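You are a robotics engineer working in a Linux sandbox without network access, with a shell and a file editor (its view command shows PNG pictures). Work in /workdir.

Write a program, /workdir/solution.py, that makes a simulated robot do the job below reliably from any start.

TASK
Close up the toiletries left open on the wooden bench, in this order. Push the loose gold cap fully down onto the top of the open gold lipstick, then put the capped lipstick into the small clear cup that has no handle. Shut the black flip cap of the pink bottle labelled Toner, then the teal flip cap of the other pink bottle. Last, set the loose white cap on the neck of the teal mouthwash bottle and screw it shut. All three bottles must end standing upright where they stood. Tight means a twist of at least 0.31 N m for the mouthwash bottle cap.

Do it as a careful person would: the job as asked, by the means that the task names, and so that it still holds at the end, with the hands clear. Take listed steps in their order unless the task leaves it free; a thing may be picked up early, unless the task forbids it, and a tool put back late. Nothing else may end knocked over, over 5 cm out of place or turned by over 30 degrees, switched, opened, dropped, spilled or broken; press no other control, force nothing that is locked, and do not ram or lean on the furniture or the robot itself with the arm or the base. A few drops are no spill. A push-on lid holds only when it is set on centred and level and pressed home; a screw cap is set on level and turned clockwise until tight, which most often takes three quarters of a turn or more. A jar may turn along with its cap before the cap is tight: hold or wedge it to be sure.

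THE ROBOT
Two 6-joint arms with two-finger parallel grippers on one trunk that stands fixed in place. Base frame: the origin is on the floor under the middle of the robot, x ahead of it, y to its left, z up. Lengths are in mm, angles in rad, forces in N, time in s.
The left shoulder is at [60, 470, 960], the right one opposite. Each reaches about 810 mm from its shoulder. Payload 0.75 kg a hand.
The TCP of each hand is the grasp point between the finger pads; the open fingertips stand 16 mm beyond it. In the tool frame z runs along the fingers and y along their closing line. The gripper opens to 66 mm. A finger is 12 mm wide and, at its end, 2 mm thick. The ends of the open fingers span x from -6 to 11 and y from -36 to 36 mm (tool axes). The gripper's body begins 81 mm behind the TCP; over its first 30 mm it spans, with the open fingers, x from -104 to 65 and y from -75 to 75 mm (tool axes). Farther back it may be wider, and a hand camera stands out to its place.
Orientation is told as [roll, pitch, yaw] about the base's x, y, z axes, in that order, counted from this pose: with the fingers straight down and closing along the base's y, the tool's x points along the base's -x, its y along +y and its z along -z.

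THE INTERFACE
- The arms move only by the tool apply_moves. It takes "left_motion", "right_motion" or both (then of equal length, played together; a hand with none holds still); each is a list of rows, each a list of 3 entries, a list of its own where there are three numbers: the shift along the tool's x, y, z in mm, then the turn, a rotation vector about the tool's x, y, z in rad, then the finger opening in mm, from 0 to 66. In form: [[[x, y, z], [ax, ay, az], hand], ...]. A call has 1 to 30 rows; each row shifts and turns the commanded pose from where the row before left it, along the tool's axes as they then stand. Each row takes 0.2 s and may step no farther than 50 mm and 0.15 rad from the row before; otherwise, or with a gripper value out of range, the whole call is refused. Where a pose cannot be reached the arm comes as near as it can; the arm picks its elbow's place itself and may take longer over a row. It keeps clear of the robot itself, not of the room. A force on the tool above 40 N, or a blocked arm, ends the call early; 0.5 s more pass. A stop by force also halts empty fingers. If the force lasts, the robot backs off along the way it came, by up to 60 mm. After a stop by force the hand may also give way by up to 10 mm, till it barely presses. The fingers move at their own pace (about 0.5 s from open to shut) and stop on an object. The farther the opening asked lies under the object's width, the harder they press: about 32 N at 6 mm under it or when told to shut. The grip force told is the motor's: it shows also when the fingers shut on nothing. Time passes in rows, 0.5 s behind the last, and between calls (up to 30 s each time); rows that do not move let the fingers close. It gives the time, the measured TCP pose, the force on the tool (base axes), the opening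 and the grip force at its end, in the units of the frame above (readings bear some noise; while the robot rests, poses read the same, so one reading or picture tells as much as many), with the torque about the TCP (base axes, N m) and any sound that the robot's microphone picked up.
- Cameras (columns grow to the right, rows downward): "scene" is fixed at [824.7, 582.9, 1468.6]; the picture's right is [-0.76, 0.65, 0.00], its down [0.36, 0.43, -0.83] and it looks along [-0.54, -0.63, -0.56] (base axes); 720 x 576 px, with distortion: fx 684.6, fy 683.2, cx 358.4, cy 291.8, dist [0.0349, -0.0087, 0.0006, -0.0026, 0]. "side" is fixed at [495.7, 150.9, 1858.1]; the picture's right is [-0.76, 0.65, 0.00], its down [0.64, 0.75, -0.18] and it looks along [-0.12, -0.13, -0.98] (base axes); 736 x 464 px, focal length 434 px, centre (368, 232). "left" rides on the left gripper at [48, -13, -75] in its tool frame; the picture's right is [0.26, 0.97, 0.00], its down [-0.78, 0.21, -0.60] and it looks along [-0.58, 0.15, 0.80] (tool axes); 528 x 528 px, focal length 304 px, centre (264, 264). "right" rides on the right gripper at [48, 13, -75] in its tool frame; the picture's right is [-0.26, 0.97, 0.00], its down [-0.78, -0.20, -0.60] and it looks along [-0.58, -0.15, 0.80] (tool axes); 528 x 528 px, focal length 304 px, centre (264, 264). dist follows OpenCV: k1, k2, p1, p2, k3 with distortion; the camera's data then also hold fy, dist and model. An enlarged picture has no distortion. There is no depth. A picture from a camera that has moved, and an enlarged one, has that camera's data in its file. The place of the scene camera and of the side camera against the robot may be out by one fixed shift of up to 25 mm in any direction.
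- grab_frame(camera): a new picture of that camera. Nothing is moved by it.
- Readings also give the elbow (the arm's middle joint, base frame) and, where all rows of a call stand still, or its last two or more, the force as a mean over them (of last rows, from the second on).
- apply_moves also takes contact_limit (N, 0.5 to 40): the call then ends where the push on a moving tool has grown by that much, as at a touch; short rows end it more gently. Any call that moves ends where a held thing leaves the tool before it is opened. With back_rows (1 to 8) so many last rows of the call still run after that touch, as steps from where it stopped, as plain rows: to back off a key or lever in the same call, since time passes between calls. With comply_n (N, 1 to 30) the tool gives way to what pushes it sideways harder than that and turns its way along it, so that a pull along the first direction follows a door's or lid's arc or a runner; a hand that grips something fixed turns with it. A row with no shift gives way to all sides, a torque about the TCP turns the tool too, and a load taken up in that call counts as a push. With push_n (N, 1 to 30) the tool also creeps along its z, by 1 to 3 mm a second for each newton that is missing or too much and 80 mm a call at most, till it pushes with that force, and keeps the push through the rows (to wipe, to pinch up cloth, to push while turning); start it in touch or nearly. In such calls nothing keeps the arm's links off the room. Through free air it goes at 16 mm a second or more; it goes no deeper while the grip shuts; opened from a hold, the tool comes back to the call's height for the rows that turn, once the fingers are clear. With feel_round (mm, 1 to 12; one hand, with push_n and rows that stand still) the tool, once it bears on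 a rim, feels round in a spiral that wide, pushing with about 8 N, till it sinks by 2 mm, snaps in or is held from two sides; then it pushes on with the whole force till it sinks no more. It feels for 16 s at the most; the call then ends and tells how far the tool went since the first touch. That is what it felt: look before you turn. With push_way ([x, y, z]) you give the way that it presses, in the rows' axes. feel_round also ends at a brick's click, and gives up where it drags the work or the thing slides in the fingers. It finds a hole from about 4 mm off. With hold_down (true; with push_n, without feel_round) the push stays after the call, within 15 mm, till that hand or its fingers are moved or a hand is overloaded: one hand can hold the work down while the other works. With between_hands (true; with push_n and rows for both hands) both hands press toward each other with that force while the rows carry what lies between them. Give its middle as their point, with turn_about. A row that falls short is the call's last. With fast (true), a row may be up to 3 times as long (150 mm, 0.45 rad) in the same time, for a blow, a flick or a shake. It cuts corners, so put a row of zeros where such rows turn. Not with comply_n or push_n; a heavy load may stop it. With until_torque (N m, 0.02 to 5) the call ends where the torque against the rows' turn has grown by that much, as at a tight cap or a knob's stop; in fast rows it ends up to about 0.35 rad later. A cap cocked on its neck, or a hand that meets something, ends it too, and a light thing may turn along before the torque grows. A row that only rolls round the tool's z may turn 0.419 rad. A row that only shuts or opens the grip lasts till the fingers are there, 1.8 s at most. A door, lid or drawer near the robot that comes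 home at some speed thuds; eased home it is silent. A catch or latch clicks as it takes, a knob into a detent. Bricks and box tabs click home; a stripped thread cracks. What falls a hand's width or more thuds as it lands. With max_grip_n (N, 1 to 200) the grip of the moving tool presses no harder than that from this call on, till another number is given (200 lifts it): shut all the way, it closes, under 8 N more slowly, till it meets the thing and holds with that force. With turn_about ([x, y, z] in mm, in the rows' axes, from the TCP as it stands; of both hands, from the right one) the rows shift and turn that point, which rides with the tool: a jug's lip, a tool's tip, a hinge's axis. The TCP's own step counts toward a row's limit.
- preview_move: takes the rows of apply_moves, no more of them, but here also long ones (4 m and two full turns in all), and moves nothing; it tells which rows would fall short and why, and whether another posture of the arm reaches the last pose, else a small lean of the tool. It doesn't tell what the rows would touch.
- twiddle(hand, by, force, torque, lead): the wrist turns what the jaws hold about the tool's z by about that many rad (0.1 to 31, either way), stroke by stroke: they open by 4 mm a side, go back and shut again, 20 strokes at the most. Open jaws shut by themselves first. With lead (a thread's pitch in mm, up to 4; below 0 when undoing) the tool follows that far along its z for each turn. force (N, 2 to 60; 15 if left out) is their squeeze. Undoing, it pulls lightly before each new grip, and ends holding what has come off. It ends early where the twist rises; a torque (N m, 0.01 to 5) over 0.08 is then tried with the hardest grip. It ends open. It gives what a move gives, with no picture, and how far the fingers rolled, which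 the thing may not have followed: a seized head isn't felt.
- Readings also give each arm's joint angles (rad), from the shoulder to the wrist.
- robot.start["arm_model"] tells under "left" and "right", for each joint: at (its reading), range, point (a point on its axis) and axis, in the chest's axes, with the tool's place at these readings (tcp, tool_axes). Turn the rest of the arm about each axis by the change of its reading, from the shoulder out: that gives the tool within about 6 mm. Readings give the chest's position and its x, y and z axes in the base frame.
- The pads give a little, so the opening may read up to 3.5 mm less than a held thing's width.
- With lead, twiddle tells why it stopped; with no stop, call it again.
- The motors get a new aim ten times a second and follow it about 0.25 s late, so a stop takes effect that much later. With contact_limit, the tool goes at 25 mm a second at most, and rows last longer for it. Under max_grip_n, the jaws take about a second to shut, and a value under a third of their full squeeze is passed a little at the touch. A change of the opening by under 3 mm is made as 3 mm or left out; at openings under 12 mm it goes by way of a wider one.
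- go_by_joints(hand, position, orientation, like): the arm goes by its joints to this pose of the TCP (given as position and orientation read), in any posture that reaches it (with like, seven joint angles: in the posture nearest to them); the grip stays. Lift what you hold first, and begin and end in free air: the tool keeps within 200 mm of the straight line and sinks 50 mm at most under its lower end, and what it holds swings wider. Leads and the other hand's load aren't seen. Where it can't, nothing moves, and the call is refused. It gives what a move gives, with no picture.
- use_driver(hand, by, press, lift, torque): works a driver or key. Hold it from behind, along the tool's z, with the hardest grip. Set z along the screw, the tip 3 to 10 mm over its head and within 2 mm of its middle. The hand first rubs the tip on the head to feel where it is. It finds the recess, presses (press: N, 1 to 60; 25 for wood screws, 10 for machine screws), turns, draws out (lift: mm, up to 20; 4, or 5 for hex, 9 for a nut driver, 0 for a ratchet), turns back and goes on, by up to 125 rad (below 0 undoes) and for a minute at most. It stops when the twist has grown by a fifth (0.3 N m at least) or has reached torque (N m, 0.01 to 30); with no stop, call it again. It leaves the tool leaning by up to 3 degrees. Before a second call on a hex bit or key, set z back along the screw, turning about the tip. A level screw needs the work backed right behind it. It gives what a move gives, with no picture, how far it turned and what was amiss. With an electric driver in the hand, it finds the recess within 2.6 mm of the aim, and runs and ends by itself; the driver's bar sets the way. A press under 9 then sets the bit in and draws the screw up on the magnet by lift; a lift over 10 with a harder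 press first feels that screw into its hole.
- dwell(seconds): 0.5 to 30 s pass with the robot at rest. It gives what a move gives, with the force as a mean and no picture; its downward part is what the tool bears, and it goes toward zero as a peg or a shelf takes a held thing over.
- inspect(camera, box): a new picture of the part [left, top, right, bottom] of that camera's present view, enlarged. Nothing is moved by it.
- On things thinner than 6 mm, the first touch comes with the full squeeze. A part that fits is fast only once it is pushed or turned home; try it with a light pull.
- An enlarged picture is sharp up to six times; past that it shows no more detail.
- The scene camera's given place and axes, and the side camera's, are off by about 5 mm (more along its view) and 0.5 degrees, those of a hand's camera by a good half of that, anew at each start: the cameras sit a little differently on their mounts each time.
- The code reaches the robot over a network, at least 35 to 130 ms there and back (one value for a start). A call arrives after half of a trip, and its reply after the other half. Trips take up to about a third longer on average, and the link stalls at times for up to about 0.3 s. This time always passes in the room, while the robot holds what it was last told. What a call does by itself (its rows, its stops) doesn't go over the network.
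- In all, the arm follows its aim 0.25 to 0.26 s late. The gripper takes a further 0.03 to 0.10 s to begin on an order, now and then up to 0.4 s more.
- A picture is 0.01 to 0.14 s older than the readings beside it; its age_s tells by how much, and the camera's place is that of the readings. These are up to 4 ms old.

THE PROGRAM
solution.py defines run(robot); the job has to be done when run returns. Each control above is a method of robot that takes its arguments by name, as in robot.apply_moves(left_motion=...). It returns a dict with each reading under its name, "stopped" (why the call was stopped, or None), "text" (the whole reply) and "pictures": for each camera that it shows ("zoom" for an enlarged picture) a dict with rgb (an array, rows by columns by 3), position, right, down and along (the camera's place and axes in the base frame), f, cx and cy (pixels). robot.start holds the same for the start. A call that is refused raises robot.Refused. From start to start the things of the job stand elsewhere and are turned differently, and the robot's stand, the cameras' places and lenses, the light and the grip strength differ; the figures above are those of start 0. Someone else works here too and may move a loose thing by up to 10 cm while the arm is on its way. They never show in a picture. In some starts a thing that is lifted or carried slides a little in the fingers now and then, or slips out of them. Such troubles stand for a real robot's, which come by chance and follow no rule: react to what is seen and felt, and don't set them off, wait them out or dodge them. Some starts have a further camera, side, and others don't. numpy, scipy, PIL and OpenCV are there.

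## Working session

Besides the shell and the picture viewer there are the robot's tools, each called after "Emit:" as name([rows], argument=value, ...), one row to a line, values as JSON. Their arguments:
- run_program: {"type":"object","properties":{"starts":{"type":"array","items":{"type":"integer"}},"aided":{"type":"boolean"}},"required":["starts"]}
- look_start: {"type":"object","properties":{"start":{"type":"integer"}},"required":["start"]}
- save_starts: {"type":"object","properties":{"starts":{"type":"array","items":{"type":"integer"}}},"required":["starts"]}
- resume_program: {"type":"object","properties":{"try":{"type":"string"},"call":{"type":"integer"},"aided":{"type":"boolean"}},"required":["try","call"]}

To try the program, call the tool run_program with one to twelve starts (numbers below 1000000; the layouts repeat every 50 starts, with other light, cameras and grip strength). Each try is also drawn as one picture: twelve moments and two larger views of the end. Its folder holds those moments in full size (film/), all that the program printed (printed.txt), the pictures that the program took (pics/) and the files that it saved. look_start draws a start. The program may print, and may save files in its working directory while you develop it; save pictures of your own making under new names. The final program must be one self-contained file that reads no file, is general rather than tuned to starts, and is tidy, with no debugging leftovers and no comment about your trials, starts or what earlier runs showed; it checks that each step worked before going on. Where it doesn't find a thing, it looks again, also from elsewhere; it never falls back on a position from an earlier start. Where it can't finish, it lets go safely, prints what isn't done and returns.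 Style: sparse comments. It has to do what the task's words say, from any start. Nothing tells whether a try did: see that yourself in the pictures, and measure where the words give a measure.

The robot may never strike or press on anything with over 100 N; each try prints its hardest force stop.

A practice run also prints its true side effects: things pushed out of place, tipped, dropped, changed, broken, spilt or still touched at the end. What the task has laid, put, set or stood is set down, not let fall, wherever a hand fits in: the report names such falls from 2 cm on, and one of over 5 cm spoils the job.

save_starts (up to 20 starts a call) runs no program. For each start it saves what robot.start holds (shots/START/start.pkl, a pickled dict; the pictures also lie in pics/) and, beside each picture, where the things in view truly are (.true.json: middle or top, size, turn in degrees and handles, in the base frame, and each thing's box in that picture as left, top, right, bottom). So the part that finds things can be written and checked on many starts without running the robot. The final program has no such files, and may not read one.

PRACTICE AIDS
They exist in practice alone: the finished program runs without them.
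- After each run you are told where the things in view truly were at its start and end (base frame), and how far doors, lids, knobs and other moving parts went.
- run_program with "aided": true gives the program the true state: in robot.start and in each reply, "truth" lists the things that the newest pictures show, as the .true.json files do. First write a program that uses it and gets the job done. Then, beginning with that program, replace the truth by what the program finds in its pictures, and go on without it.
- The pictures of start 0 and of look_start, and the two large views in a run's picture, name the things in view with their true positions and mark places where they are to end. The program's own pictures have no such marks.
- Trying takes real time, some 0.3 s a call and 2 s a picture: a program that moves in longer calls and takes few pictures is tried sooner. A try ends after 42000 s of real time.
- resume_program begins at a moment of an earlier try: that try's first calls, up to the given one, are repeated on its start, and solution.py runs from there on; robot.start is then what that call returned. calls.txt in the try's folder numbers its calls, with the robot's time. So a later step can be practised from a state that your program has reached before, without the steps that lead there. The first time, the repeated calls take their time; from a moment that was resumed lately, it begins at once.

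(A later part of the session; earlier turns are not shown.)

```bash
cd /workdir/dev; sed -n 290,484p parts/a_base.py
```

```text
    warm &= tones[..., 2] >= np.percentile(tones[warm][:, 2], 70) - 0.4
    like = (abs(tones - np.median(tones[warm], 0)) < [0.1, 0.17, 0.4]).all(2) & (tones[..., 2] < np.log(261))
    return cv2.erode(like.astype(np.uint8), np.ones((5, 5), np.uint8)) > 0


def grain(rgb, mask, fine):
    level, weight = np.log(rgb[..., 1:].mean(2, dtype=np.float32) + 5), mask.astype(np.float32)

    def mean(image, sigma):
        return blur(image * weight, sigma) / (blur(weight, sigma) + 1e-4)

    detail = (mean(level, fine) - mean(level, 4 * fine)) * weight
    return detail / np.sqrt(mean(detail ** 2, 12) + 1e-5)


def warp_basis(uv):
    u, v = uv.T
    one, zero = np.ones(len(u)), np.zeros(len(u))
    return np.stack([np.c_[one, u, v, zero, zero, zero, u * u, u * v], np.c_[zero, zero, zero, one, u, v, u * v, v * v]], 1)


class BenchMap:
    """The scene camera's pictures laid out on the bench, 1 mm a pixel."""
    ORIGIN, SIZE = (220, -620), (600, 1280)

    def __init__(self, zooms, height):
        p, R = told_pose(zooms[0])
        self.to_rays = plane_to_rays(p, R, height) @ [[1, 0, self.ORIGIN[0]], [0, 1, self.ORIGIN[1]], [0, 0, 1]]
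        self.rgb = np.zeros(self.SIZE[::-1] + (3,), np.uint8)
        for zoom in zooms:
            tile = self.lay_out(cv2.GaussianBlur(zoom["rgb"], (0, 0), 0.8), View(zoom, p, R).K @ self.to_rays)
            self.rgb = np.maximum(self.rgb, tile)
        self.mask = wood_mask(self.rgb)
        self.grain = {fine: grain(self.rgb, self.mask, fine) for fine in (1, 2)}

    def lay_out(self, rgb, H):
        out = cv2.warpPerspective(rgb, H, self.SIZE, flags=cv2.INTER_LINEAR | cv2.WARP_INVERSE_MAP)
        out[H[2, 0] * np.arange(self.SIZE[0]) + H[2, 1] * np.arange(self.SIZE[1])[:, None] + H[2, 2] < 20] = 0
        return out

    def search(self, rgb, H):
        """Improve a homography from the map to a picture that may be several centimetres out."""
        laid = self.lay_out(rgb, H)
        mask = wood_mask(laid)
        detail, pairs = grain(laid, mask, 1), []
        for i in range(0, self.SIZE[1] - 72, 24):
            for j in range(0, self.SIZE[0] - 48, 24):
                if mask[i:i + 72, j:j + 48].mean() > 0.6:
                    patch, i0, j0 = detail[i:i + 72, j:j + 48], max(i - 75, 0), max(j - 75, 0)
                    score = cv2.matchTemplate(self.grain[1][i0:i + 147, j0:j + 123], patch, cv2.TM_CCORR)
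                    _, best, _, (dj, di) = cv2.minMaxLoc(score)
                    if best > 0.3 * (patch ** 2).sum():
                        pairs.append((j0 + dj + 24, i0 + di + 36, j + 24, i + 36))
        if len(pairs) < 12:
            return H
        squash, pairs = np.diag([1, 0.4, 1]), np.array(pairs) * [1, 0.4, 1, 0.4]
        change = cv2.findHomography(pairs[:, :2], pairs[:, 2:], cv2.RANSAC, 2.0, maxIters=5000)[0]
        return H if change is None else H @ np.linalg.inv(squash) @ change @ squash

    def match(self, rgb, H, scales):
        """Four map points, their places in the picture and the covariance of that, or None."""
        corners = np.array([[-1, -1], [1, -1], [1, 1], [-1, 1.0]])
        from_corners = np.linalg.inv(warp_basis(corners).reshape(8, 8))
        for fine in scales:
            for _ in range(7):
                laid = self.lay_out(rgb, H)
                mask = wood_mask(laid) & self.mask
                if mask.sum() < 4000:
                    return None
                x, y, w, h = cv2.boundingRect(mask.astype(np.uint8))
                box = np.s_[y:y + h, x:x + w]
                seen, known = grain(laid[box], mask[box], fine), self.grain[fine][box]
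                rows, columns = (2 * k for k in np.nonzero(mask[box][::2, ::2]))
                at = np.c_[columns + x, rows + y]
                middle, half = at.mean(0), at.std(0) * 0.8 + 1
                slope = np.stack(np.gradient((seen + known) / 2)[::-1], -1)[rows, columns]
                J = np.einsum("ni,nij->nj", slope, warp_basis((at - middle) / half)) @ from_corners
                miss = (known - seen)[rows, columns]
                agreement = blur(seen * known, 10)[rows, columns]
                weight = np.clip(agreement - 0.15, 0.02, 1) / (1 + miss ** 2)
                information = J.T * weight @ J
                step = 1.3 * np.linalg.solve(information + np.eye(8), J.T @ (weight * miss)).reshape(4, 2)
                anchors = middle + corners * half
                H = H @ cv2.getPerspectiveTransform(np.float32(anchors), np.float32(anchors + step))
                if abs(step).max() < 0.06:
                    break
        if np.corrcoef(seen[rows, columns], known[rows, columns])[0, 1] < 0.35:
            return None
        return anchors, mapped(H, anchors), np.linalg.inv(information / 12 + np.eye(8) / 25) + 0.01 * np.eye(8)


class Calibration:
    """Where the scene camera, the bench and the hands truly are, as against the readings."""
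    # scene camera's shift and turn, bench height; for each arm joint offsets, sag, shoulder shift, camera's turn
    SPREAD = np.r_[[14] * 3, [0.5 * DEG] * 3, 30,
                   np.tile(np.r_[np.r_[1, 1, 1.2, 3, 3, 3, 0.4, 0.4, 0.4] * DEG, [1.5] * 3, [0.2 * DEG] * 3], 2)]
    PLAY = np.r_[np.r_[0.05, 0.08, 0.08, 0.1, 0.1, 0.1] * DEG, [0.35] * 3]
    BENCH_GUESS = 850.0

    def __init__(self, start):
        self.x = np.zeros(len(self.SPREAD))
        self.scene_told = told_pose(start["pictures"]["scene"])
        self.shoulder = {side: np.array(start["chest position"]) + start["arm_model"][side]["point"][1] for side in SIDES}
        self.mount = {side: (CAMERA_AT[side], CAMERA_AXES[side]) for side in SIDES}
        self.play = {side: np.zeros(9) for side in SIDES}
        self.sightings = []
        self.map = None

    @property
    def bench(self):
        return self.BENCH_GUESS + self.x[6]

    def scene_pose(self, x=None):
        x = self.x if x is None else x
        return self.scene_told[0] + x[:3], rot(x[3:6]) @ self.scene_told[1]

    def errors(self, side, q, x=None, play=None):
        """Joint errors, the shoulder's place and the hand camera's turn."""
        own = (self.x if x is None else x)[7:].reshape(2, -1)[SIDES.index(side)]
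        play = self.play[side] if play is None else play
        upper, fore, hand = np.sin([q[1] + CRANK, q[1] + q[2], q[1] + q[2] + q[4] * np.cos(q[3])])
        sag = np.array([0, own[6] * (upper + 0.8 * fore + 0.3 * hand - 1.2), own[7] * (fore + 0.5 * hand - 1), 0,
                        own[8] * hand * np.cos(q[3]), 0])
        return own[:6] + sag + play[:6], self.shoulder[side] + own[9:12] + play[6:], own[12:]

    def body(self, side, q, x=None, play=None):
        offsets, shoulder, _ = self.errors(side, q, x, play)
        p, R, elbow, wrist = forward(q + offsets)
        return p + shoulder, R, elbow + shoulder, wrist + shoulder

    def joints(self, side, p, R, near):
        """The readings at which the tool truly has this pose, or None."""
        true = inverse(p - self.errors(side, near)[1], R, near)
        if true is None:
            return None
        return true - self.errors(side, true - self.errors(side, true)[0])[0]

    def camera_on_tool(self, side, x=None):
        turn = rot(self.errors(side, np.zeros(6), x)[2])
        return PINCH + turn @ (self.mount[side][0] - PINCH), turn @ self.mount[side][1]

    def camera_pose(self, side, q, x=None, play=None):
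        p, R = self.body(side, q, x, play)[:2]
        at, axes = self.camera_on_tool(side, x)
        return p + R @ at, R @ axes

    def misfit(self, sighting, x, play):
        side, q, hand_rays, scene_rays, _ = sighting
        height = self.BENCH_GUESS + x[6]
        hits = [mapped(np.linalg.inv(plane_to_rays(*pose, height)), rays)
                for pose, rays in ((self.camera_pose(side, q, x, play), hand_rays), (self.scene_pose(x), scene_rays))]
        return (hits[0] - hits[1]).ravel()

    def weigh(self, sighting):
        """A sighting's misfit, its inverse covariance with the joints' play in it, and the play that explains it."""
        miss, J = jacobian(lambda play: self.misfit(sighting, self.x, play), np.zeros(9), self.PLAY * 0.1)
        weight = np.linalg.inv(sighting[4] + J * self.PLAY ** 2 @ J.T)
        return miss, weight, -self.PLAY ** 2 * (J.T @ weight @ miss)

    def solve(self, rounds):
        for _ in range(rounds):
            information, pull = np.diag(self.SPREAD ** -2), -self.x / self.SPREAD ** 2
            for sighting in self.sightings:
                miss, weight, _ = self.weigh(sighting)
                J = jacobian(lambda x: self.misfit(sighting, x, np.zeros(9)), self.x, self.SPREAD * 1e-3)[1]
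                weight = weight / np.sqrt(1 + miss @ weight @ miss / 25)
                information, pull = information + J.T @ weight @ J, pull - J.T @ weight @ miss
            self.x = self.x + np.linalg.solve(information, pull)

    def count(self, side):
        return sum(sighting[0] == side for sighting in self.sightings)

    def sight(self, side, q, picture):
        """Take in one picture of a hand camera; tells whether its grain was recognised."""
        new = self.count(side) < 3
        view = View(picture, *self.camera_pose(side, q))
        H = (view.K @ plane_to_rays(view.p, view.R, self.bench)
             @ np.linalg.inv(plane_to_rays(*self.scene_pose(), self.bench)) @ self.map.to_rays)
        close = view.f / (view.p[2] - self.bench) * 0.4
        rgb = cv2.GaussianBlur(view.rgb, (0, 0), close) if close > 0.5 else view.rgb
        found = self.map.match(rgb, self.map.search(rgb, H) if new else H, (2, 1))
        if found is None:
            return False
        anchors, pixels, covariance = found
        sighting = (side, q, mapped(np.linalg.inv(view.K), pixels), mapped(self.map.to_rays, anchors), covariance)
        before = self.x
        self.sightings.append(sighting)
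        self.solve(6 if new else 2)
        miss, weight, play = self.weigh(sighting)
        if miss @ weight @ miss > 120:
            self.x = before
            self.sightings.pop()
            return False
        self.play[side] = play
        return True
```

```bash
cd /workdir/dev; cat parts/b_vision.py parts/d_cell.py
```

```text
# ---------------------------------------------------------------- finding things

LEVEL = np.eye(3)


class Shape:
    """A solid of revolution. Outline, rings and spots are (radius, height); rings show as edges, spots bear a colour."""

    def __init__(self, name, outline, rings, spots, least_fit=0.6, clear_from=np.inf):
        self.name, self.rings, self.spots, self.least_fit, self.clear_from = name, rings, spots, least_fit, clear_from
        self.outline = np.array(outline, float)
        self.radius, self.height = self.outline.max(0)
        self.skin = np.array([flat(a) * np.interp(z, *self.outline.T[::-1]) + UP * z
                              for a in np.arange(0, 360, 18) * DEG for z in np.linspace(0, self.height, 9)])

    def hides(self, points, eye):
        ray = points[:, None] + unit(eye - points)[:, None] * np.geomspace(0.8, 120, 22)[:, None]
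        solid = np.interp(ray[..., 2], self.outline[:, 1], self.outline[:, 0], 0, 0) * (ray[..., 2] < self.clear_from)
        return (np.hypot(ray[..., 0], ray[..., 1]) < solid - 0.25).any(1)

    def edges(self, p, R, eye):
        """Points and tangents of the edges that show from the eye when the foot is at p with the axes R."""
        eye, spacing = (eye - p) @ R, self.radius / 8
        polar, tangents = [np.zeros((0, 3))], [np.zeros((0, 3))]
        for r, z in self.rings:
            a = np.linspace(0, 2 * np.pi, max(int(6 * r / spacing), 12), endpoint=False) + bearing(eye)
            polar.append(np.c_[a * 0 + r, a, a * 0 + z])
            tangents.append(np.c_[-np.sin(a), np.cos(a), a * 0])
        for (r0, z0), (r1, z1) in zip(self.outline, self.outline[1:]):
            slope = (r1 - r0) / max(z1 - z0, 1e-6)
            cosine = (r0 + slope * (eye[2] - z0)) / max(norm(eye[:2]), 1e-6)
            count = int((z1 - z0) * norm(unit(eye - UP * z0)[:2]) / spacing)
            if abs(cosine) < 1 and count:
                z = z0 + (np.arange(count) + 0.5) / count * (z1 - z0)
                for a in bearing(eye) + np.arccos(cosine) * np.array([1, -1]):
                    polar.append(np.c_[r0 + slope * (z - z0), z * 0 + a, z])
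                    tangents.append(np.tile(unit(flat(a) * slope + UP), (count, 1)))
        (r, a, z), tangents = np.vstack(polar).T, np.vstack(tangents)
        points = np.c_[r * np.cos(a), r * np.sin(a), z]
        shown = ~self.hides(points, eye)
        return p + points[shown] @ R.T, tangents[shown] @ R.T


def shown_edges(shape, p, R, view):
    points, tangents = shape.edges(p, R, view.p)
    uv, normals = view.normals(points, tangents)
    keep = view.shows(uv)
    return points[keep], uv[keep], normals[keep]


def edge_scores(shape, p, R, views, shifts, slack):
    """How well the pictures' edges run along the shape's for each shift, from -1 to 1, and how many views tell."""
    total, weight = np.zeros(len(shifts)), 0
    for view in views:
        points, _, normals = shown_edges(shape, p, R, view)
        share = len(points) / max(len(shape.edges(p, R, view.p)[0]), 1)
        if share > 0.25:
            found = sample(view.edge_ways(slack * view.scale(points[0])), view.project(points + shifts[:, None]))
            nx, ny = normals.T
            total += share * (found[..., 0] * (nx * nx - ny * ny) + found[..., 1] * 2 * nx * ny).mean(1)
            weight += share
    return total / max(weight, 1e-6), weight


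def fit_pose(shape, p, R, views, spread, reaches=(2.0, 1.4, 1.0, 0.6, 0.4, 0.4)):
    """Refine a pose on the pictures' edges. The spread is the doubt in the middle's place and in the tilt."""
    middle, x = p + R[:, 2] * shape.height / 2, np.zeros(5)
    spread = np.asarray(spread, float)

    def moved(x):
        axes = R @ rot([x[3], x[4], 0])
        return middle + R @ x[:3] - axes[:, 2] * shape.height / 2, axes

    for reach in reaches:
        information, pull = np.diag(spread ** -2), -x / spread ** 2
        at, axes = moved(x)
        for view in views:
            points, uv, normals = shown_edges(shape, at, axes, view)
            if len(points) < 8:
                continue
            scale, own = view.scale(points[0]), (points - at) @ axes
            span = max(reach * scale, 2.0)
            offsets = np.linspace(-1.5, 1.5, 19) * span
            profile = sample(view.levels(span / 6), uv[:, None] + normals[:, None] * offsets[:, None])
            steps = np.linalg.norm(np.gradient(profile, axis=1), axis=2)
            miss, strength = peaks(steps * np.exp(-0.3 * (offsets / span) ** 2), offsets)
            J = jacobian(lambda v: view.project(moved(v)[0] + own @ moved(v)[1].T), x, [0.01] * 3 + [1e-4] * 2)[1]
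            J = np.einsum("ni,nij->nj", normals, J)
            weight = strength ** 2 / (strength ** 2 + 0.03 ** 2) / (1 + (2.5 * miss / span) ** 2) / (0.5 + (0.25 * scale) ** 2)
            information, pull = information + J.T * weight @ J, pull + J.T @ (weight * miss)
        x = x + np.linalg.solve(information, pull)
    return moved(x)


def colour_scores(shape, feet, views):
    total, count = np.zeros(len(feet)), 1.0
    for view in views:
        facing = unit((view.p - feet) * [1, 1, 0])
        for r, z, colour in shape.spots:
            uv = view.project(feet + r * facing + z * UP)
            shown = view.shows(uv) / len(shape.spots)
            total, count = total + shown * view.likeness(colour, uv), count + shown
    return total / count


def refine(shape, foot, views, reach, step):
    """The foot of a standing thing that is within reach of this place, and how well it fits the pictures."""
    steps = np.arange(-reach, reach + 0.1, step)
    shifts = grid(steps, steps, [0])
    scores = edge_scores(shape, foot, LEVEL, views, shifts, 1.2 * step)[0]
    foot = fit_pose(shape, foot + shifts[scores.argmax()], LEVEL, views, [5, 5, 0.01, 1e-4, 1e-4])[0]
    return foot, agreement(shape, foot, LEVEL, views)


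def agreement(shape, p, R, views):
    return edge_scores(shape, p, R, views, np.zeros((1, 3)), 0.6)[0][0]


def search(shape, views, middle, reach, hints):
    """Where the thing stands in a rectangle about the middle, or None."""
    xs, ys = (np.arange(-r, r + 1, 4.0) for r in reach)
    feet = middle + grid(xs, ys, [0])
    colours = colour_scores(shape, feet, views)
    table = blur(colours.reshape(len(xs), len(ys)), 0.5 + shape.radius / 25)
    tops = np.flatnonzero(table == cv2.dilate(table, np.ones((7, 7))))
    found = []
    for foot in [*feet[tops[np.argsort(-table.ravel()[tops])[:8]]], *hints]:
        foot, edges = refine(shape, foot, views, 6 + shape.radius / 4, 1 + shape.radius / 24)
        found.append((edges, colour_scores(shape, foot[None], views)[0], foot))
    edges, colour, foot = max(found, key=lambda f: f[0] + f[1])
    return foot if edges > 0.25 and colour > 0.12 else None


def lid_pose(shape, foot, way, angle):
    """The pose of a flip lid that hinges on the side toward the bearing way."""
    hinge = foot + flat(way) * (shape.outline[-1, 0] + 0.6) + UP * (shape.height + 0.5)
    R = rot_z(way) @ rot_y(angle)
    return hinge - R[:, 0] * (shape.outline[-1, 0] + 0.6), R


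def with_lid_down(shape):
    r, top = shape.outline[-1] + [0, 6]
    return Shape(shape.name, [*shape.outline, (r, top)], [*shape.rings[:2], (r - 0.2, top)], shape.spots, 0.48)


def find_lid(shape, foot, views, ways=np.arange(0, 360, 12) * DEG):
    """The bearing of a bottle's hinge and the angle that its lid stands open by."""
    r, _, colour = shape.spots[0]
    lid = Shape("lid", [(r, 0), (r, 5.5)], [(r - 0.3, 0.7), (r - 0.3, 4.8)], [])
    spots = np.array([[0, 0, 2.7], [-12, 0, 2.7], [-6, 11, 2.7], [-6, -11, 2.7]])

    def score(way, angle, slack):
        p, R = lid_pose(shape, foot, way, angle)
        uv = [(view, view.project(p + spots @ R.T)) for view in views]
        colours = np.concatenate([view.likeness(colour, at)[view.shows(at)] for view, at in uv] + [[0]]).mean()
        return colours + (edge_scores(lid, p, R, views, np.zeros((1, 3)), slack)[0][0] if colours > 0.3 else 0)

    poses = np.vstack([[ways[0], 0], grid(ways, np.arange(10, 151, 10) * DEG)])
    best = max(poses, key=lambda pose: score(*pose, 2.5))
    return max(best + grid(np.arange(-8, 9, 2), np.arange(-6, 7, 3)) * DEG, key=lambda pose: score(*pose, 1.0))


# Colours as against the wood's: log red over green, log green over blue and log green, then the spread of each.
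GOLD = (0.21, 0.6, -0.55, 0.1, 0.25, 0.45)
CORAL = (0.68, 0.08, -0.9, 0.22, 0.15, 0.5)
HAZE = (-0.07, -0.1, -0.22, 0.04, 0.05, 0.14)
PINK = (0.23, -0.12, -0.5, 0.11, 0.1, 0.45)
BLACK = (-0.03, -0.1, -1.3, 0.13, 0.16, 0.45)
TEAL = (-0.78, -0.14, -0.35, 0.25, 0.15, 0.6)
MINT = (-0.27, -0.12, -0.45, 0.1, 0.1, 0.35)
WHITE = (-0.14, -0.21, 0.2, 0.06, 0.08, 0.2)

LIPSTICK_CAP = Shape("lipstick cap", [(10.4, 0), (10.4, 45.2), (9.6, 46)], [(10.3, 0), (10, 45.7)],
                     [(10, 8, GOLD), (10, 22, GOLD), (10, 36, GOLD), (0, 44, GOLD)])
LIPSTICK = Shape("lipstick", [(10.4, 0), (10.4, 27.5), (7.1, 27.6), (7.1, 48.6), (5.8, 48.7), (5.8, 59.5), (1.7, 67.4)],
                 [(10.4, 0), (10.3, 27.4), (7, 48.5), (5.9, 49), (5.8, 59.5), (1.7, 67.4)],
                 [(10, 25, GOLD), (7, 38, GOLD), (5, 54, CORAL), (3, 60, CORAL)])
CUP = Shape("rinsing cup", [(29.5, 0), (31.4, 10), (36.2, 95)], [(36, 95), (33.3, 95), (27.5, 5)],
            [(0, 10, HAZE), (31, 20, HAZE), (33, 50, HAZE), (35, 80, HAZE), (-20, 70, HAZE)], 0.42, 0)
TONER = Shape("toner bottle", [(21, 0), (21, 114), (16.4, 122), (16.4, 141.5)], [(20, 0), (16.5, 122), (16.2, 141.5)],
              [(16.4, 132, BLACK), (0, 140, BLACK), (21, 8, PINK), (21, 82, PINK), (21, 100, PINK)], 0.52)
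CLEANSER = Shape("cleanser bottle", [(22, 0), (22, 121), (17.3, 129), (17.3, 148.3)],
                 [(21, 0), (17.3, 129), (17.1, 148.3), (3, 148.5)],
                 [(17.3, 139, TEAL), (8, 148, TEAL), (22, 8, PINK), (22, 90, PINK), (22, 105, PINK)], 0.52)
MOUTHWASH = Shape("mouthwash bottle", [(30.2, 0), (30.2, 124), (28, 132), (21, 141), (11.7, 149), (11.7, 168)],
                  [(28, 0), (14.5, 152), (11.5, 152), (11.8, 168)],
                  [(30, 12, MINT), (30, 34, GOLD), (27, 133, MINT), (20, 141, MINT), (13, 152, WHITE)], 0.6, 124)
SCREW_CAP = Shape("mouthwash bottle cap", [(14.6, 0), (14.5, 15.8)], [(14.6, 0), (14.3, 15.8)],
                  [(0, 16, WHITE), (10, 16, WHITE), (-10, 16, WHITE)])
CAPPED_LIPSTICK = Shape("capped lipstick", [(10.4, 0), (10.4, 72.8), (9.6, 73.6)], [(10.4, 0), (10, 73.3)],
                        [(10, 26, GOLD), (10, 45, GOLD), (10, 64, GOLD), (0, 72, GOLD)])
CAP_ON_NECK = Shape(SCREW_CAP.name, SCREW_CAP.outline, [(14.5, -6.5), *SCREW_CAP.rings], SCREW_CAP.spots)
CAPPED_MOUTHWASH = Shape(MOUTHWASH.name, [*MOUTHWASH.outline[:-1], (11.7, 158.2), (14.6, 158.3), (14.5, 174)],
                         [(28, 0), (14.5, 152), (14.6, 158.3), (14.3, 174)], MOUTHWASH.spots, 0.4, 124)


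# ---------------------------------------------------------------- the bench and what is on it

TALLEST, NECK_SEAT, LID_LOW = 190.0, 158.5, 41 * DEG
# x, y (mirrored for the right hand), height, turn, lean, roll
SURVEY = np.array([(300, 300, 244, 0, 0, 0), (330, 130, 244, 0, 0.05, -0.6), (430, 250, 234, 1.3, 0.3, 1.2),
                   (310, 20, 244, 0, 0.35, 0.3), (470, 60, 249, 0, 0.55, -1.9), (480, 230, 244, 0, 0.2, -2.3),
                   (420, 330, 239, -1.0, 0.45, 0.2)])


class Thing:
    """Stands on the bench at its foot, or is held with its foot and axes (at, axes) in the tool's frame."""

    def __init__(self, shape):
        self.shape, self.foot, self.lid, self.at, self.axes = shape, None, None, None, None
        self.home, self.base, self.seen, self.strictness = None, None, False, 1.0

    @property
    def lean(self):
        return angle_between(self.axes[:, 2], -UP)

    def visit(self, heights, opening, *others):
        return [self.above(height) for height in heights], opening, (self, *others)

    def require(self):
        if self.foot is None or not self.seen:
            raise Trouble(f"the {self.shape.name} was not found")

    def above(self, height):
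        self.require()
        return self.foot + UP * height

    def over_lid(self, forward, height):
        """A point this far in front of a flip lid's hinge and this high above it."""
        return self.above(self.shape.height + 0.5 + height) + flat(self.lid[0]) * (self.shape.outline[-1, 0] + 0.6 - forward)

    def posts(self):
        """Upright cylinders (x, y, radius, top) that enclose it."""
        outline = self.shape.outline
        posts = [[*self.foot[:2], max(a[0], b[0]), self.foot[2] + b[1]] for a, b in zip(outline, outline[1:])]
        if self.lid is not None:
            p, R = lid_pose(self.shape, self.foot, *self.lid)
            for x, y in ((-19, 0), (-12, 12), (-12, -12), (0, 15), (0, -15), (0, 0)):
                at = p + R @ [x, y, 3]
                posts.append([at[0], at[1], 6, at[2] + 3])
        return posts


class Cell:
    def __init__(self, robot):
        self.robot, self.calibration, self.heard = robot, Calibration(robot.start), []
        self.arms = [Arm(self, side) for side in SIDES]
        self.things = [Thing(shape) for shape in (LIPSTICK_CAP, LIPSTICK, CUP, TONER, CLEANSER, MOUTHWASH, SCREW_CAP)]
        self.surveys, self.blanket, self.nearest = 0, TALLEST, np.inf

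    def take(self, reply):
        for arm in self.arms:
            arm.read(reply)
        if reply.get("heard"):
            self.heard += re.findall("[a-z]+", str(reply["heard"]))
        return reply

    def posts(self, skip=()):
        standing = [thing for thing in self.things if thing.foot is not None and thing not in skip]
        return np.array([post for thing in standing for post in thing.posts()] + [[0, 0, 0, 0]])

    def clearance(self, arm, q, opening=None, skip=()):
        """The least gap between an arm and everything else; the bench itself may be approached."""
        points, radii = arm.shape(q, opening)
        over = points[:, 2] - radii - self.calibration.bench
        gap = np.maximum(over + (-self.blanket if self.blanket else 20), 240 - points[:, 0] - radii).min()
        low = over < TALLEST + 50
        if low.any():
            posts = self.posts(skip)
            out, over = cdist(points[low, :2], posts[:, :2]) - posts[:, 2], points[low, 2:] - posts[:, 3]
            gaps = np.hypot(np.maximum(out, 0), np.maximum(over, 0)) + np.minimum(np.maximum(out, over), 0)
            gap = min(gap, (gaps.min(1) - radii[low]).min())
        other = self.arms[arm is self.arms[0]]
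        if norm(other.pose[0] - points[0]) < 450:
            theirs, their_radii = other.shape(other.q)
            gap = min(gap, (cdist(points[::-3], theirs[::-3]) - radii[::-3, None] - their_radii[::-3]).min() - 5)
        return gap

    def merit(self, arm, points, R, on_tool=PINCH, opening=None, skip=()):
        """How good an attitude is for visiting these points: room counts, a straight elbow or wrist counts against it."""
        qs = [arm.solve(point, R, on_tool) for point in points]
        if any(q is None for q in qs):
            return -np.inf
        bends = [q[4] * flat(q[3]) for q in qs]
        bend = np.linalg.norm(bends + [np.mean(bends, 0)], axis=1).min()
        room = min(self.clearance(arm, q, opening, skip) for q in qs) if bend > LEAST_BEND else 0
        strain = max(0, 0.85 - min(q[2] for q in qs)) + max(0, 0.3 - bend)
        return min(room, 18) - 25 * strain if room > 4 else -np.inf

    def attitudes(self, arm, visits):
        """One attitude for each visit (points, opening, things to disregard), all with the same lean, or None."""
        best, chosen = -np.inf, None
        for lean in [arm.held.lean] if arm.held else np.arange(0, 0.9, 0.06):
            if 18 - 15 * lean < best:
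                break
            picks = []
            for points, opening, skip in visits:
                pick = -np.inf, None
                for turn in sorted(np.arange(-2.4, 2.41, 0.2), key=abs):
                    cost, R = (1 + 15 * lean) * abs(turn), attitude(arm.heading(points[0]) + turn, lean)
                    if 18 - cost > pick[0]:
                        pick = max(pick, (self.merit(arm, points, R, PINCH, opening, skip) - cost, R), key=lambda p: p[0])
                picks.append(pick)
            merit = min(pick[0] for pick in picks) - 15 * lean
            if merit > best:
                best, chosen = merit, [pick[1] for pick in picks]
        return chosen

    def plan(self, visits, later=()):
        """A hand and its attitudes for these visits; if possible such that it can go on to the later ones."""
        for tour in ([*visits, *later], visits):
            nearest = sorted(self.arms, key=lambda arm: max(norm(visit[0][0] - arm.shoulder) for visit in tour))
            for arm in [arm for arm in self.arms if arm.held] or nearest:
                chosen = self.attitudes(arm, tour)
                if chosen:
                    return arm, *chosen[:len(visits)]
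        raise Trouble("no hand has room to work")

    def park(self, *arms):
        for arm in arms:
            place = arm.shoulder * [1, 1, 0] + [250, 0, self.calibration.bench + 290]
            if norm(arm.point(PINCH) - place) > 30:
                arm.travel(place, attitude(0, 0.25))

    def survey(self):
        """Look over the bench with all cameras, calibrate on its grain and find the things."""
        calibration, shots = self.calibration, []
        self.blanket, self.surveys = TALLEST, self.surveys + 1
        for arm in self.arms:
            self.park(arm)
            arm.set_grip(OPEN)
        scene = self.robot.grab_frame(camera="scene")["pictures"]["scene"]
        if calibration.map is None:
            h, w = scene["rgb"].shape[:2]
            boxes = [[i * w // 3, j * h // 3, (i + 1) * w // 3, (j + 1) * h // 3] for i in range(3) for j in range(3)]
            calibration.map = BenchMap([self.robot.inspect(camera="scene", box=box)["pictures"]["zoom"] for box in boxes],
                                       calibration.bench)
        for arm in self.arms:
            s, pictures = np.sign(arm.shoulder[1]), []
            for x, y, z, turn, lean, roll in SURVEY + (self.surveys - 1) % 3 * np.array([-12, 25, 0, 0, 0.03, 0.15]):
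                point = np.array([x, s * y, calibration.bench + z])
                R = attitude(arm.heading(point) + s * turn, lean, s * roll)
                if arm.solve(point, R) is not None:
                    arm.travel(point, R)
                    pictures.append(self.robot.grab_frame(camera=arm.side)["pictures"][arm.side])
                    shots.append((arm, arm.view(pictures[-1]), arm.q))
            if calibration.count(arm.side) == 0:
                calibration.mount[arm.side] = fit_mount(arm.side, pictures, arm.opening)
            self.park(arm)
        for arm, view, q in shots:
            calibration.sight(arm.side, q, view.picture)
        if min(calibration.count(side) for side in SIDES) < 4:
            raise Trouble("the hand cameras could not be matched to the bench")
        for arm, view, q in shots:
            view.p, view.R = calibration.camera_pose(arm.side, q, play=np.zeros(9))
        views = [view for _, view, _ in shots] + [View(scene, *calibration.scene_pose())]
        for thing in self.things:
            if thing.base is None:
                self.find(thing, views)
        for thing in self.things:
            if thing.base:
                thing.foot = thing.base.foot + UP * (NECK_SEAT if thing.shape is CAP_ON_NECK else 0)
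        self.nearest = min([self.nearest] + [thing.foot[0] for thing in self.things if thing.foot is not None])
        self.blanket = 0

    def find(self, thing, views):
        bench = self.calibration.bench
        hints = [] if thing.foot is None else [np.r_[thing.foot[:2], bench]]
        foot = search(thing.shape, views, np.array([480, 30, bench]), (220, 500), hints)
        thing.seen = foot is not None
        if thing.seen:
            thing.foot = foot
        if thing.seen and thing.shape in (TONER, CLEANSER):
            way, angle = find_lid(thing.shape, foot, views)
            thing.lid = (way, angle) if angle > LID_LOW or thing.lid is None else (thing.lid[0], angle)

    def locate(self, arm, thing):
        """Make sure of a standing thing from close by and measure its place, and with it what the hand holds."""
        shape, view = thing.shape, arm.look()
        foot = thing.above(0) * [1, 1, 0] + UP * (self.calibration.bench + (NECK_SEAT if thing.base else 0))
        points = foot + shape.skin[shape.skin[:, 2] > shape.height - 100]
        if arm.held:
            p, R = arm.pose
            load = p + (arm.held.at + arm.held.shape.skin @ arm.held.axes.T) @ R.T
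            points = np.vstack([points, load])
            view.hide(load)
        close = arm.zoom(view, points)
        if arm.held:
            self.check_hold(arm, close)
        foot, fit = max((refine(shape, foot, [close], reach, 1) for reach in (2, 6, 16)),
                        key=lambda found: found[1] - norm(found[0] - foot) / 150)
        if fit * min(0.6 + 10 * colour_scores(shape, foot[None], [view])[0], 1) < shape.least_fit * thing.strictness:
            thing.strictness = 0.7
            raise Trouble(f"the {shape.name} does not show where it was")
        thing.foot = foot
        return view

    def check_hold(self, arm, view):
        """Measure how the held thing sits in the fingers, and hide it from the view."""
        thing, (p, R) = arm.held, arm.pose
        bare = View(view.picture, view.p, view.R)
        shifts = grid(np.arange(-4, 4.1, 1), [0], np.arange(-6, 6.1, 1.5)) @ R.T
        poses = []
        for tilt in np.arange(-0.36, 0.37, 0.06):
            at, axes = p + R @ (PINCH + rot_y(tilt) @ (thing.at - PINCH)), R @ rot_y(tilt) @ thing.axes
            scores = edge_scores(thing.shape, at, axes, [bare], shifts, 0.8)[0] - 0.1 * abs(tilt)
            poses.append((scores.max(), at + shifts[scores.argmax()], axes))
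        at, axes = fit_pose(thing.shape, *max(poses, key=lambda pose: pose[0])[1:], [bare], [2, 2, 2, 0.02, 0.05])
        if agreement(thing.shape, at, axes, [bare]) < 0.3:
            raise Trouble(f"the {thing.shape.name} does not sit well in the fingers")
        thing.at, thing.axes = (at - p) @ R, R.T @ axes
        view.hide(at + thing.shape.skin @ axes.T, margin=3)
```

```bash
cd /workdir/dev; cat go.sh gs.sh snap.py s2.py tr.py st.py tw.py lg.sh build.sh sub.py; ls /workdir /workdir/*/ | head -80
```

```text
#!/bin/bash
# go.sh module [tape call]
/workdir/dev/build.sh
cat > /workdir/solution.py <<F
import sys; sys.path.insert(0,'/workdir/dev')
from rec import auto
import $1
def run(robot):
    $1.main(auto(robot,'$2',${3:-0}))
F
#!/bin/bash
# gs.sh module run call [args] : stub that resumes from a kept state
/workdir/dev/build.sh
cat > /workdir/solution.py <<F
import sys; sys.path.insert(0,'/workdir/dev')
from rec import Rec
import snap, tr, $1
def run(robot):
    rb=Rec(robot); rb.n=$3
    tr.S.rb=rb; tr.S.f=open('log.txt','w'); tr.install()
    $1.main(snap.restore(rb,'$2',$3),${4:-})
F
"""snap.py run call... : keep the job's state as it is when the given calls have returned"""
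import sys,pickle,copy; sys.path.insert(0,'/workdir/dev')
from rec import *
import sol
def dump(job,run,n):
    c=job.cell; r=c.robot; c.robot=None
    names={id(s):k for k,s in vars(sol).items() if isinstance(s,sol.Shape)}
    class P(pickle.Pickler):
        def persistent_id(s,o): return names.get(id(o))
    P(open(f'/workdir/dev/snaps/{run}_{n}.pkl','wb')).dump(job); c.robot=r
def restore(robot,run,n):
    class U(pickle.Unpickler):
        def persistent_load(s,k): return getattr(sol,k)
    job=U(open(f'/workdir/dev/snaps/{run}_{n}.pkl','rb')).load(); job.cell.robot=robot
    if 'left_position' in robot.start: job.cell.take(robot.start)
    return job
if __name__=='__main__':
    run=sys.argv[1]; calls=[int(a) for a in sys.argv[2:]]
    rb=Rec(None,run,max(calls)); job=sol.Job(rb); ga=Rec.__getattr__
    # the state is kept just before the next call is made; an arm's aim is the one from before that call
    aims={}
    take=sol.Cell.take
    def t(cell,reply):
        aims.update({a.side:(a.aim.copy(),a.grip) for a in cell.arms}); return take(cell,reply)
    sol.Cell.take=t
    def g(s,name):
        if s.n in calls:
            now={a.side:(a.aim,a.grip,a.anchored) for a in job.cell.arms}
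            for a in job.cell.arms: a.aim,a.grip=aims[a.side]; a.anchored=True
            dump(job,run,s.n); calls.remove(s.n)
            for a in job.cell.arms: a.aim,a.grip,a.anchored=now[a.side]
        return ga(s,name)
    Rec.__getattr__=g
    try: job.run()
    except EndOfTape: pass
from tr import *
def state(b):
    T=S.rb.truth; n=b.shape.name
    return f"a {T[n+' lid']['now']} tilt {T[n].get('tilt')} c {T[n]['centre']}"
def main(job,paths):
    cell=job.cell; b=job.toner; arm,R,tip=job.plan_swipe(b); across=np.cross(UP,flat(b.lid[0])); aside=-4*across*(across@R[:,2])
    arm.glide(b.over_lid(*SWIPE[0]),R,tip+[0,0,15])
    arm.settle(b.over_lid(*SWIPE[0])+aside,R,tip,tolerance=3,rise=3)
    for path in paths:
        arm.settle(b.over_lid(*path[0])+aside,R,tip,tolerance=3,rise=3)
        print('from',arm.point(tip)-b.over_lid(0,0))
        for stop in path[1:]:
            arm.glide(b.over_lid(*stop)+aside,R,tip,SLOW)
            S.rb.grab_frame(camera=arm.side)
            print(stop,arm.point(tip)-b.over_lid(0,0),state(b))
"""dev wrapper: runs the job with a trace in log.txt"""
import sol, traceback, functools, os
from sol import *
np.set_printoptions(precision=1,suppress=True,linewidth=250)
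S=type('S',(),dict(rb=None,f=None,depth=0,last={},job=None,close=None,fit=0))
def log(*a):
    if S.f: print(f'[{S.rb.n} {S.rb.t:.0f}]',*a,file=S.f,flush=True)
NAMES={'capped lipstick':'lipstick'}
def truth(shape):
    t=S.rb.truth.get(NAMES.get(shape.name,shape.name))
    return None if t is None else t
def tfoot(shape):
    t=truth(shape)
    return np.full(3,np.nan) if t is None else np.r_[t['centre'][:2],t['foot_top_z'][0]]
def changes():
    out=[]
    for n,t in S.rb.truth.items():
        now=np.r_[t['centre'],t.get('tilt',0),t.get('now',0)]
        if n in S.last and abs(now-S.last[n]).max()<1.5: continue
        if n in S.last: out.append(f"{n.replace('bottle','b').replace('mouthwash','mw')} {now[:3].astype(int)}"+(f" t{t['tilt']}" if t.get('tilt') else '')+(f" a{t['now']}" if 'now' in t else ''))
        S.last[n]=now
    return ' T: '+'; '.join(out) if out else ''
def wrap(cls,name,fmt,quiet=False):
    if not hasattr(cls,name): return
    f=getattr(cls,name)
    @functools.wraps(f)
    def g(self,*a,**k):
        d=S.depth; S.depth+=quiet
        try: r=f(self,*a,**k)
        except Trouble as e:
            S.depth=d; log(name,'TROUBLE',e,changes()); raise
        S.depth=d
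        if d==0: log(name,fmt(self,r,*a,**k),changes())
        return r
    setattr(cls,name,g)
def rel(arm,v,P): return rot_z(arm.heading(P)).T@v
def f_move(arm,r,target,R,on_tool=PINCH,*a,**k): return f"{arm.side[0]} to {target-[0,0,arm.calibration.bench]} miss {rel(arm,arm.point(on_tool)-target,target)} ang {norm(rotvec(R.T@arm.pose[1]))/DEG:.1f}"
def draw(v,shape,p,R,col):
    pts=shape.edges(p,R,v.p)[0]
    for u in v.project(pts)[::2]: cv2.circle(v.img,(int(u[0]*16),int(u[1]*16)),14,col,-1,cv2.LINE_AA,4)
def f_locate(cell,r,arm,thing,*a,**k):
    s=f"{thing.shape.name} {thing.foot[:2]} moved {(thing.foot-S.before)[:2]} err {(thing.foot-tfoot(thing.shape))} fit {S.fit:.2f} seen {cell.calibration.play[arm.side].any()}"
    if arm.held: h=arm.held; s+=f" | held at {h.at} lean {np.arctan2(h.axes[0,2],-h.axes[2,2])/DEG:.1f} side {h.axes[1,2]/DEG:.1f} err {arm.point(h.at)-tfoot(h.shape)}"
    return s
def install():
    if hasattr(sol,'traced'): return
    sol.traced=True
    wrap(Arm,'travel',f_move,True); wrap(Arm,'glide',f_move,True); wrap(Arm,'settle',f_move,True)
    wrap(Arm,'dip',lambda arm,r,on,depth:f"{depth:.1f} at {arm.point(on)-[0,0,arm.calibration.bench]}",True)
    wrap(Arm,'rise',lambda arm,r,h:f"{h} op {arm.opening}",True)
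    wrap(Arm,'grasp',lambda arm,r,t,*a:f"{t.shape.name} op {arm.opening} at {t.at} lean {t.lean:.2f}",True)
    wrap(Arm,'release',lambda arm,r,o:f"op {arm.opening}",True)
    wrap(Arm,'roll',lambda arm,r,a:f"q5 {arm.q[5]:.2f} Mz {arm.moment[2]} other {arm.cell.arms[arm is arm.cell.arms[0]].moment[2]} op {arm.opening} {arm.point(ROLL_AXIS)}",True)
    press=Arm.press
    def p(arm,on,spot,forces,*a,**k):
        def gen():
            for F in forces:
                log('   press',F,rel(arm,arm.point(on)-spot,spot),'F',S.force[arm.side],'op',arm.opening,arm.cell.heard,changes()); yield F
        return press(arm,on,spot,gen(),*a,**k)
    Arm.press=p
    wrap(Arm,'press',lambda arm,r,on,spot,*a,**k:f"-> {r} {rel(arm,arm.point(on)-spot,spot)}",True)
    take=Cell.take
    def t(cell,reply):
        S.force={s:np.array(reply[s+'_contact_force']) for s in SIDES}
        if reply.get('heard'): log('HEARD',reply['heard'])
        if reply.get('stopped'): log('STOPPED',reply['stopped'])
        return take(cell,reply)
    Cell.take=t
    refine=sol.refine
    def rf(shape,foot,views,*a,**k):
        r=refine(shape,foot,views,*a,**k)
        if S.close is None or r[1]>S.fit: S.fit=r[1]; S.found=r[0]
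        S.close=views[0]; return r
    sol.refine=rf
    locate=Cell.locate
    def lo(cell,arm,thing,*a,**k):
        S.before=thing.foot; S.close=None
        try: return locate(cell,arm,thing,*a,**k)
        finally:
            v=S.close
            if v is not None and S.f:
                v.img=v.rgb.copy(); draw(v,thing.shape,S.found,LEVEL,(0,255,0))
                if arm.held: draw(v,arm.held.shape,arm.point(arm.held.at),arm.pose[1]@arm.held.axes,(255,0,255))
                cv2.imwrite(f'L{S.rb.n:03d}.jpg',v.img[...,::-1])
    Cell.locate=lo
    wrap(Cell,'locate',f_locate,True)
    wrap(Cell,'survey',lambda c,r,*a:f"bench {c.calibration.bench:.1f} n {len(c.calibration.sightings)} "+'; '.join(f"{t.shape.name} {None if t.foot is None else (t.foot-tfoot(t.shape))[:2]} {'' if t.lid is None else np.array(t.lid)/DEG}" for t in c.things),True)
    for n in ('cap_lipstick','stow_lipstick','shut_lid','cap_mouthwash','screw_mouthwash','carry','tighten','plan_hold','plan_swipe','swipe','let_go','put_back'):
        wrap(Job,n,lambda j,r,*a,**k:'DONE ==========' if r is None else f'{r[0].side} {[s for s,_ in r[2]]}' if isinstance(r[2],list) else f'{r[0].side} {r[1][:,2]*10}')
def main(rb):
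    S.rb=rb; S.f=open('log.txt','w') if rb.robot else sys.stdout; S.last={}; S.depth=0; install()
    try: sol.run(rb)
    except Exception: log(traceback.format_exc()); traceback.print_exc()
    log('END',changes())
import sys
"""short statistics of traced runs"""
import sys,glob,re
for d in sorted(sum((glob.glob(f'/workdir/runs/{p}*') for p in sys.argv[1:]),[])):
    L=open(d+'/log.txt').read().split('\n'); out=[d.split('/')[-1]]; dips=0; pr=[]; drift=0
    for l in L:
        if re.search(r'\] dip',l): dips+=1
        m=re.search(r'\]\s+press (\d+) \[([^\]]*)\]',l)
        if m:
            v=[float(x) for x in m.group(2).split()]; drift=max(drift,(v[0]**2+v[1]**2)**.5); last=(prev if 'click' in l or 'snap' in l else m.group(1)); prev=m.group(1)
        if 'press ->' in l: pr.append(f"{last}{'' if 'True' in l else 'x'}/{drift:.0f}"); drift=0
        m=re.search(r'\] (cap_lipstick|shut_lid|cap_mouthwash) DONE',l)
        if m: out.append(f"{m.group(1)[:5]}:{dips}d {' '.join(pr)} |"); dips=0; pr=[]
    fits=[(float(m.group(2)),m.group(1)) for l in L for m in [re.search(r'locate ([a-z ]*) \[.* fit ([\d.]+)',l)] if m]
    out.append('minfit %.2f %s'%min(fits)[:2] if fits else ''); out.append('TROUBLES %d'%sum('TROUBLE' in l for l in L))
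    print(*out)
import sys,glob,re,numpy as np
for d in sorted(sum((glob.glob(f'/workdir/runs/{p}*') for p in sys.argv[1:]),[])):
    try: v=np.array([[float(x) for x in m] for m in re.findall(r'roll q5 (\S+) Mz (\S+) other (\S+)',open(d+'/log.txt').read())])
    except OSError: continue
    if len(v)<12: continue
    b=np.median(v[:10,1]); print(d[-12:],len(v),'base %.2f sd %.2f'%(b,v[2:25,1].std()),'turn %.2f'%(v[-1,0]-v[0,0]),' '.join('%.2f'%x for x in v[-9:,1]-b),'| other %.2f'%(v[-2:,2].mean()-np.median(v[:20,2])))
#!/bin/bash
# lg.sh [run-prefix] : the log of a run (newest by default)
cd /workdir/runs; d=$(ls -d ${1:-[0-9]}* | tail -1); echo $d; cat $d/log.txt | sed 's/lipstick/l/g; s/mouthwash bottle/mw/g; s/ bottle//g; s/\[ */[/g; s/  */ /g'
#!/bin/bash
cat /workdir/dev/parts/[a-z]_*.py > /workdir/dev/sol.py
def sub(f,a,b):
    f='/workdir/dev/'+{'a':'parts/a_base.py','b':'parts/b_vision.py','c':'parts/c_arm.py','d':'parts/d_cell.py','e':'parts/e_job.py'}.get(f,f)
    s=open(f).read(); assert s.count(a)==1,(f,a,s.count(a)); open(f,'w').write(s.replace(a,b))
/workdir:
dev
pics
runs
shots
solution.py
start0

/workdir/dev/:
__pycache__
an1.py
an10.py
an2.py
an3.py
an4.py
an5.py
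an6.py
an7.py
an8.py
an9.py
build.sh
col1.py
ds.py
ev.py
exp1.py
exp10.py
exp2.py
exp3.py
exp4.py
exp5.py
exp6.py
exp7.py
exp8.py
exp9.py
ext.py
fing.py
fitm.py
go.sh
grain.py
gs.sh
hview.py
hview2.py
kin.py
last.sh
layouts.pkl
lg.sh
lib0.py
lt.py
mont.py
ortho.py
parts
parts_v1
parts_v2
parts_v3
parts_v4
parts_v5
plan1.py
plan2.py
plan3.py
poses_004_start0.pkl
poses_004_start5.pkl
pt.py
rec.py
rp.py
s1.py
s2.py
sets
slide.py
slide2.py
slide3.py
snap.py
snaps
sol.py
sol_027.py
sol_v1.py
st.py
sub.py
summ.py
summ2.py
sw.py
```

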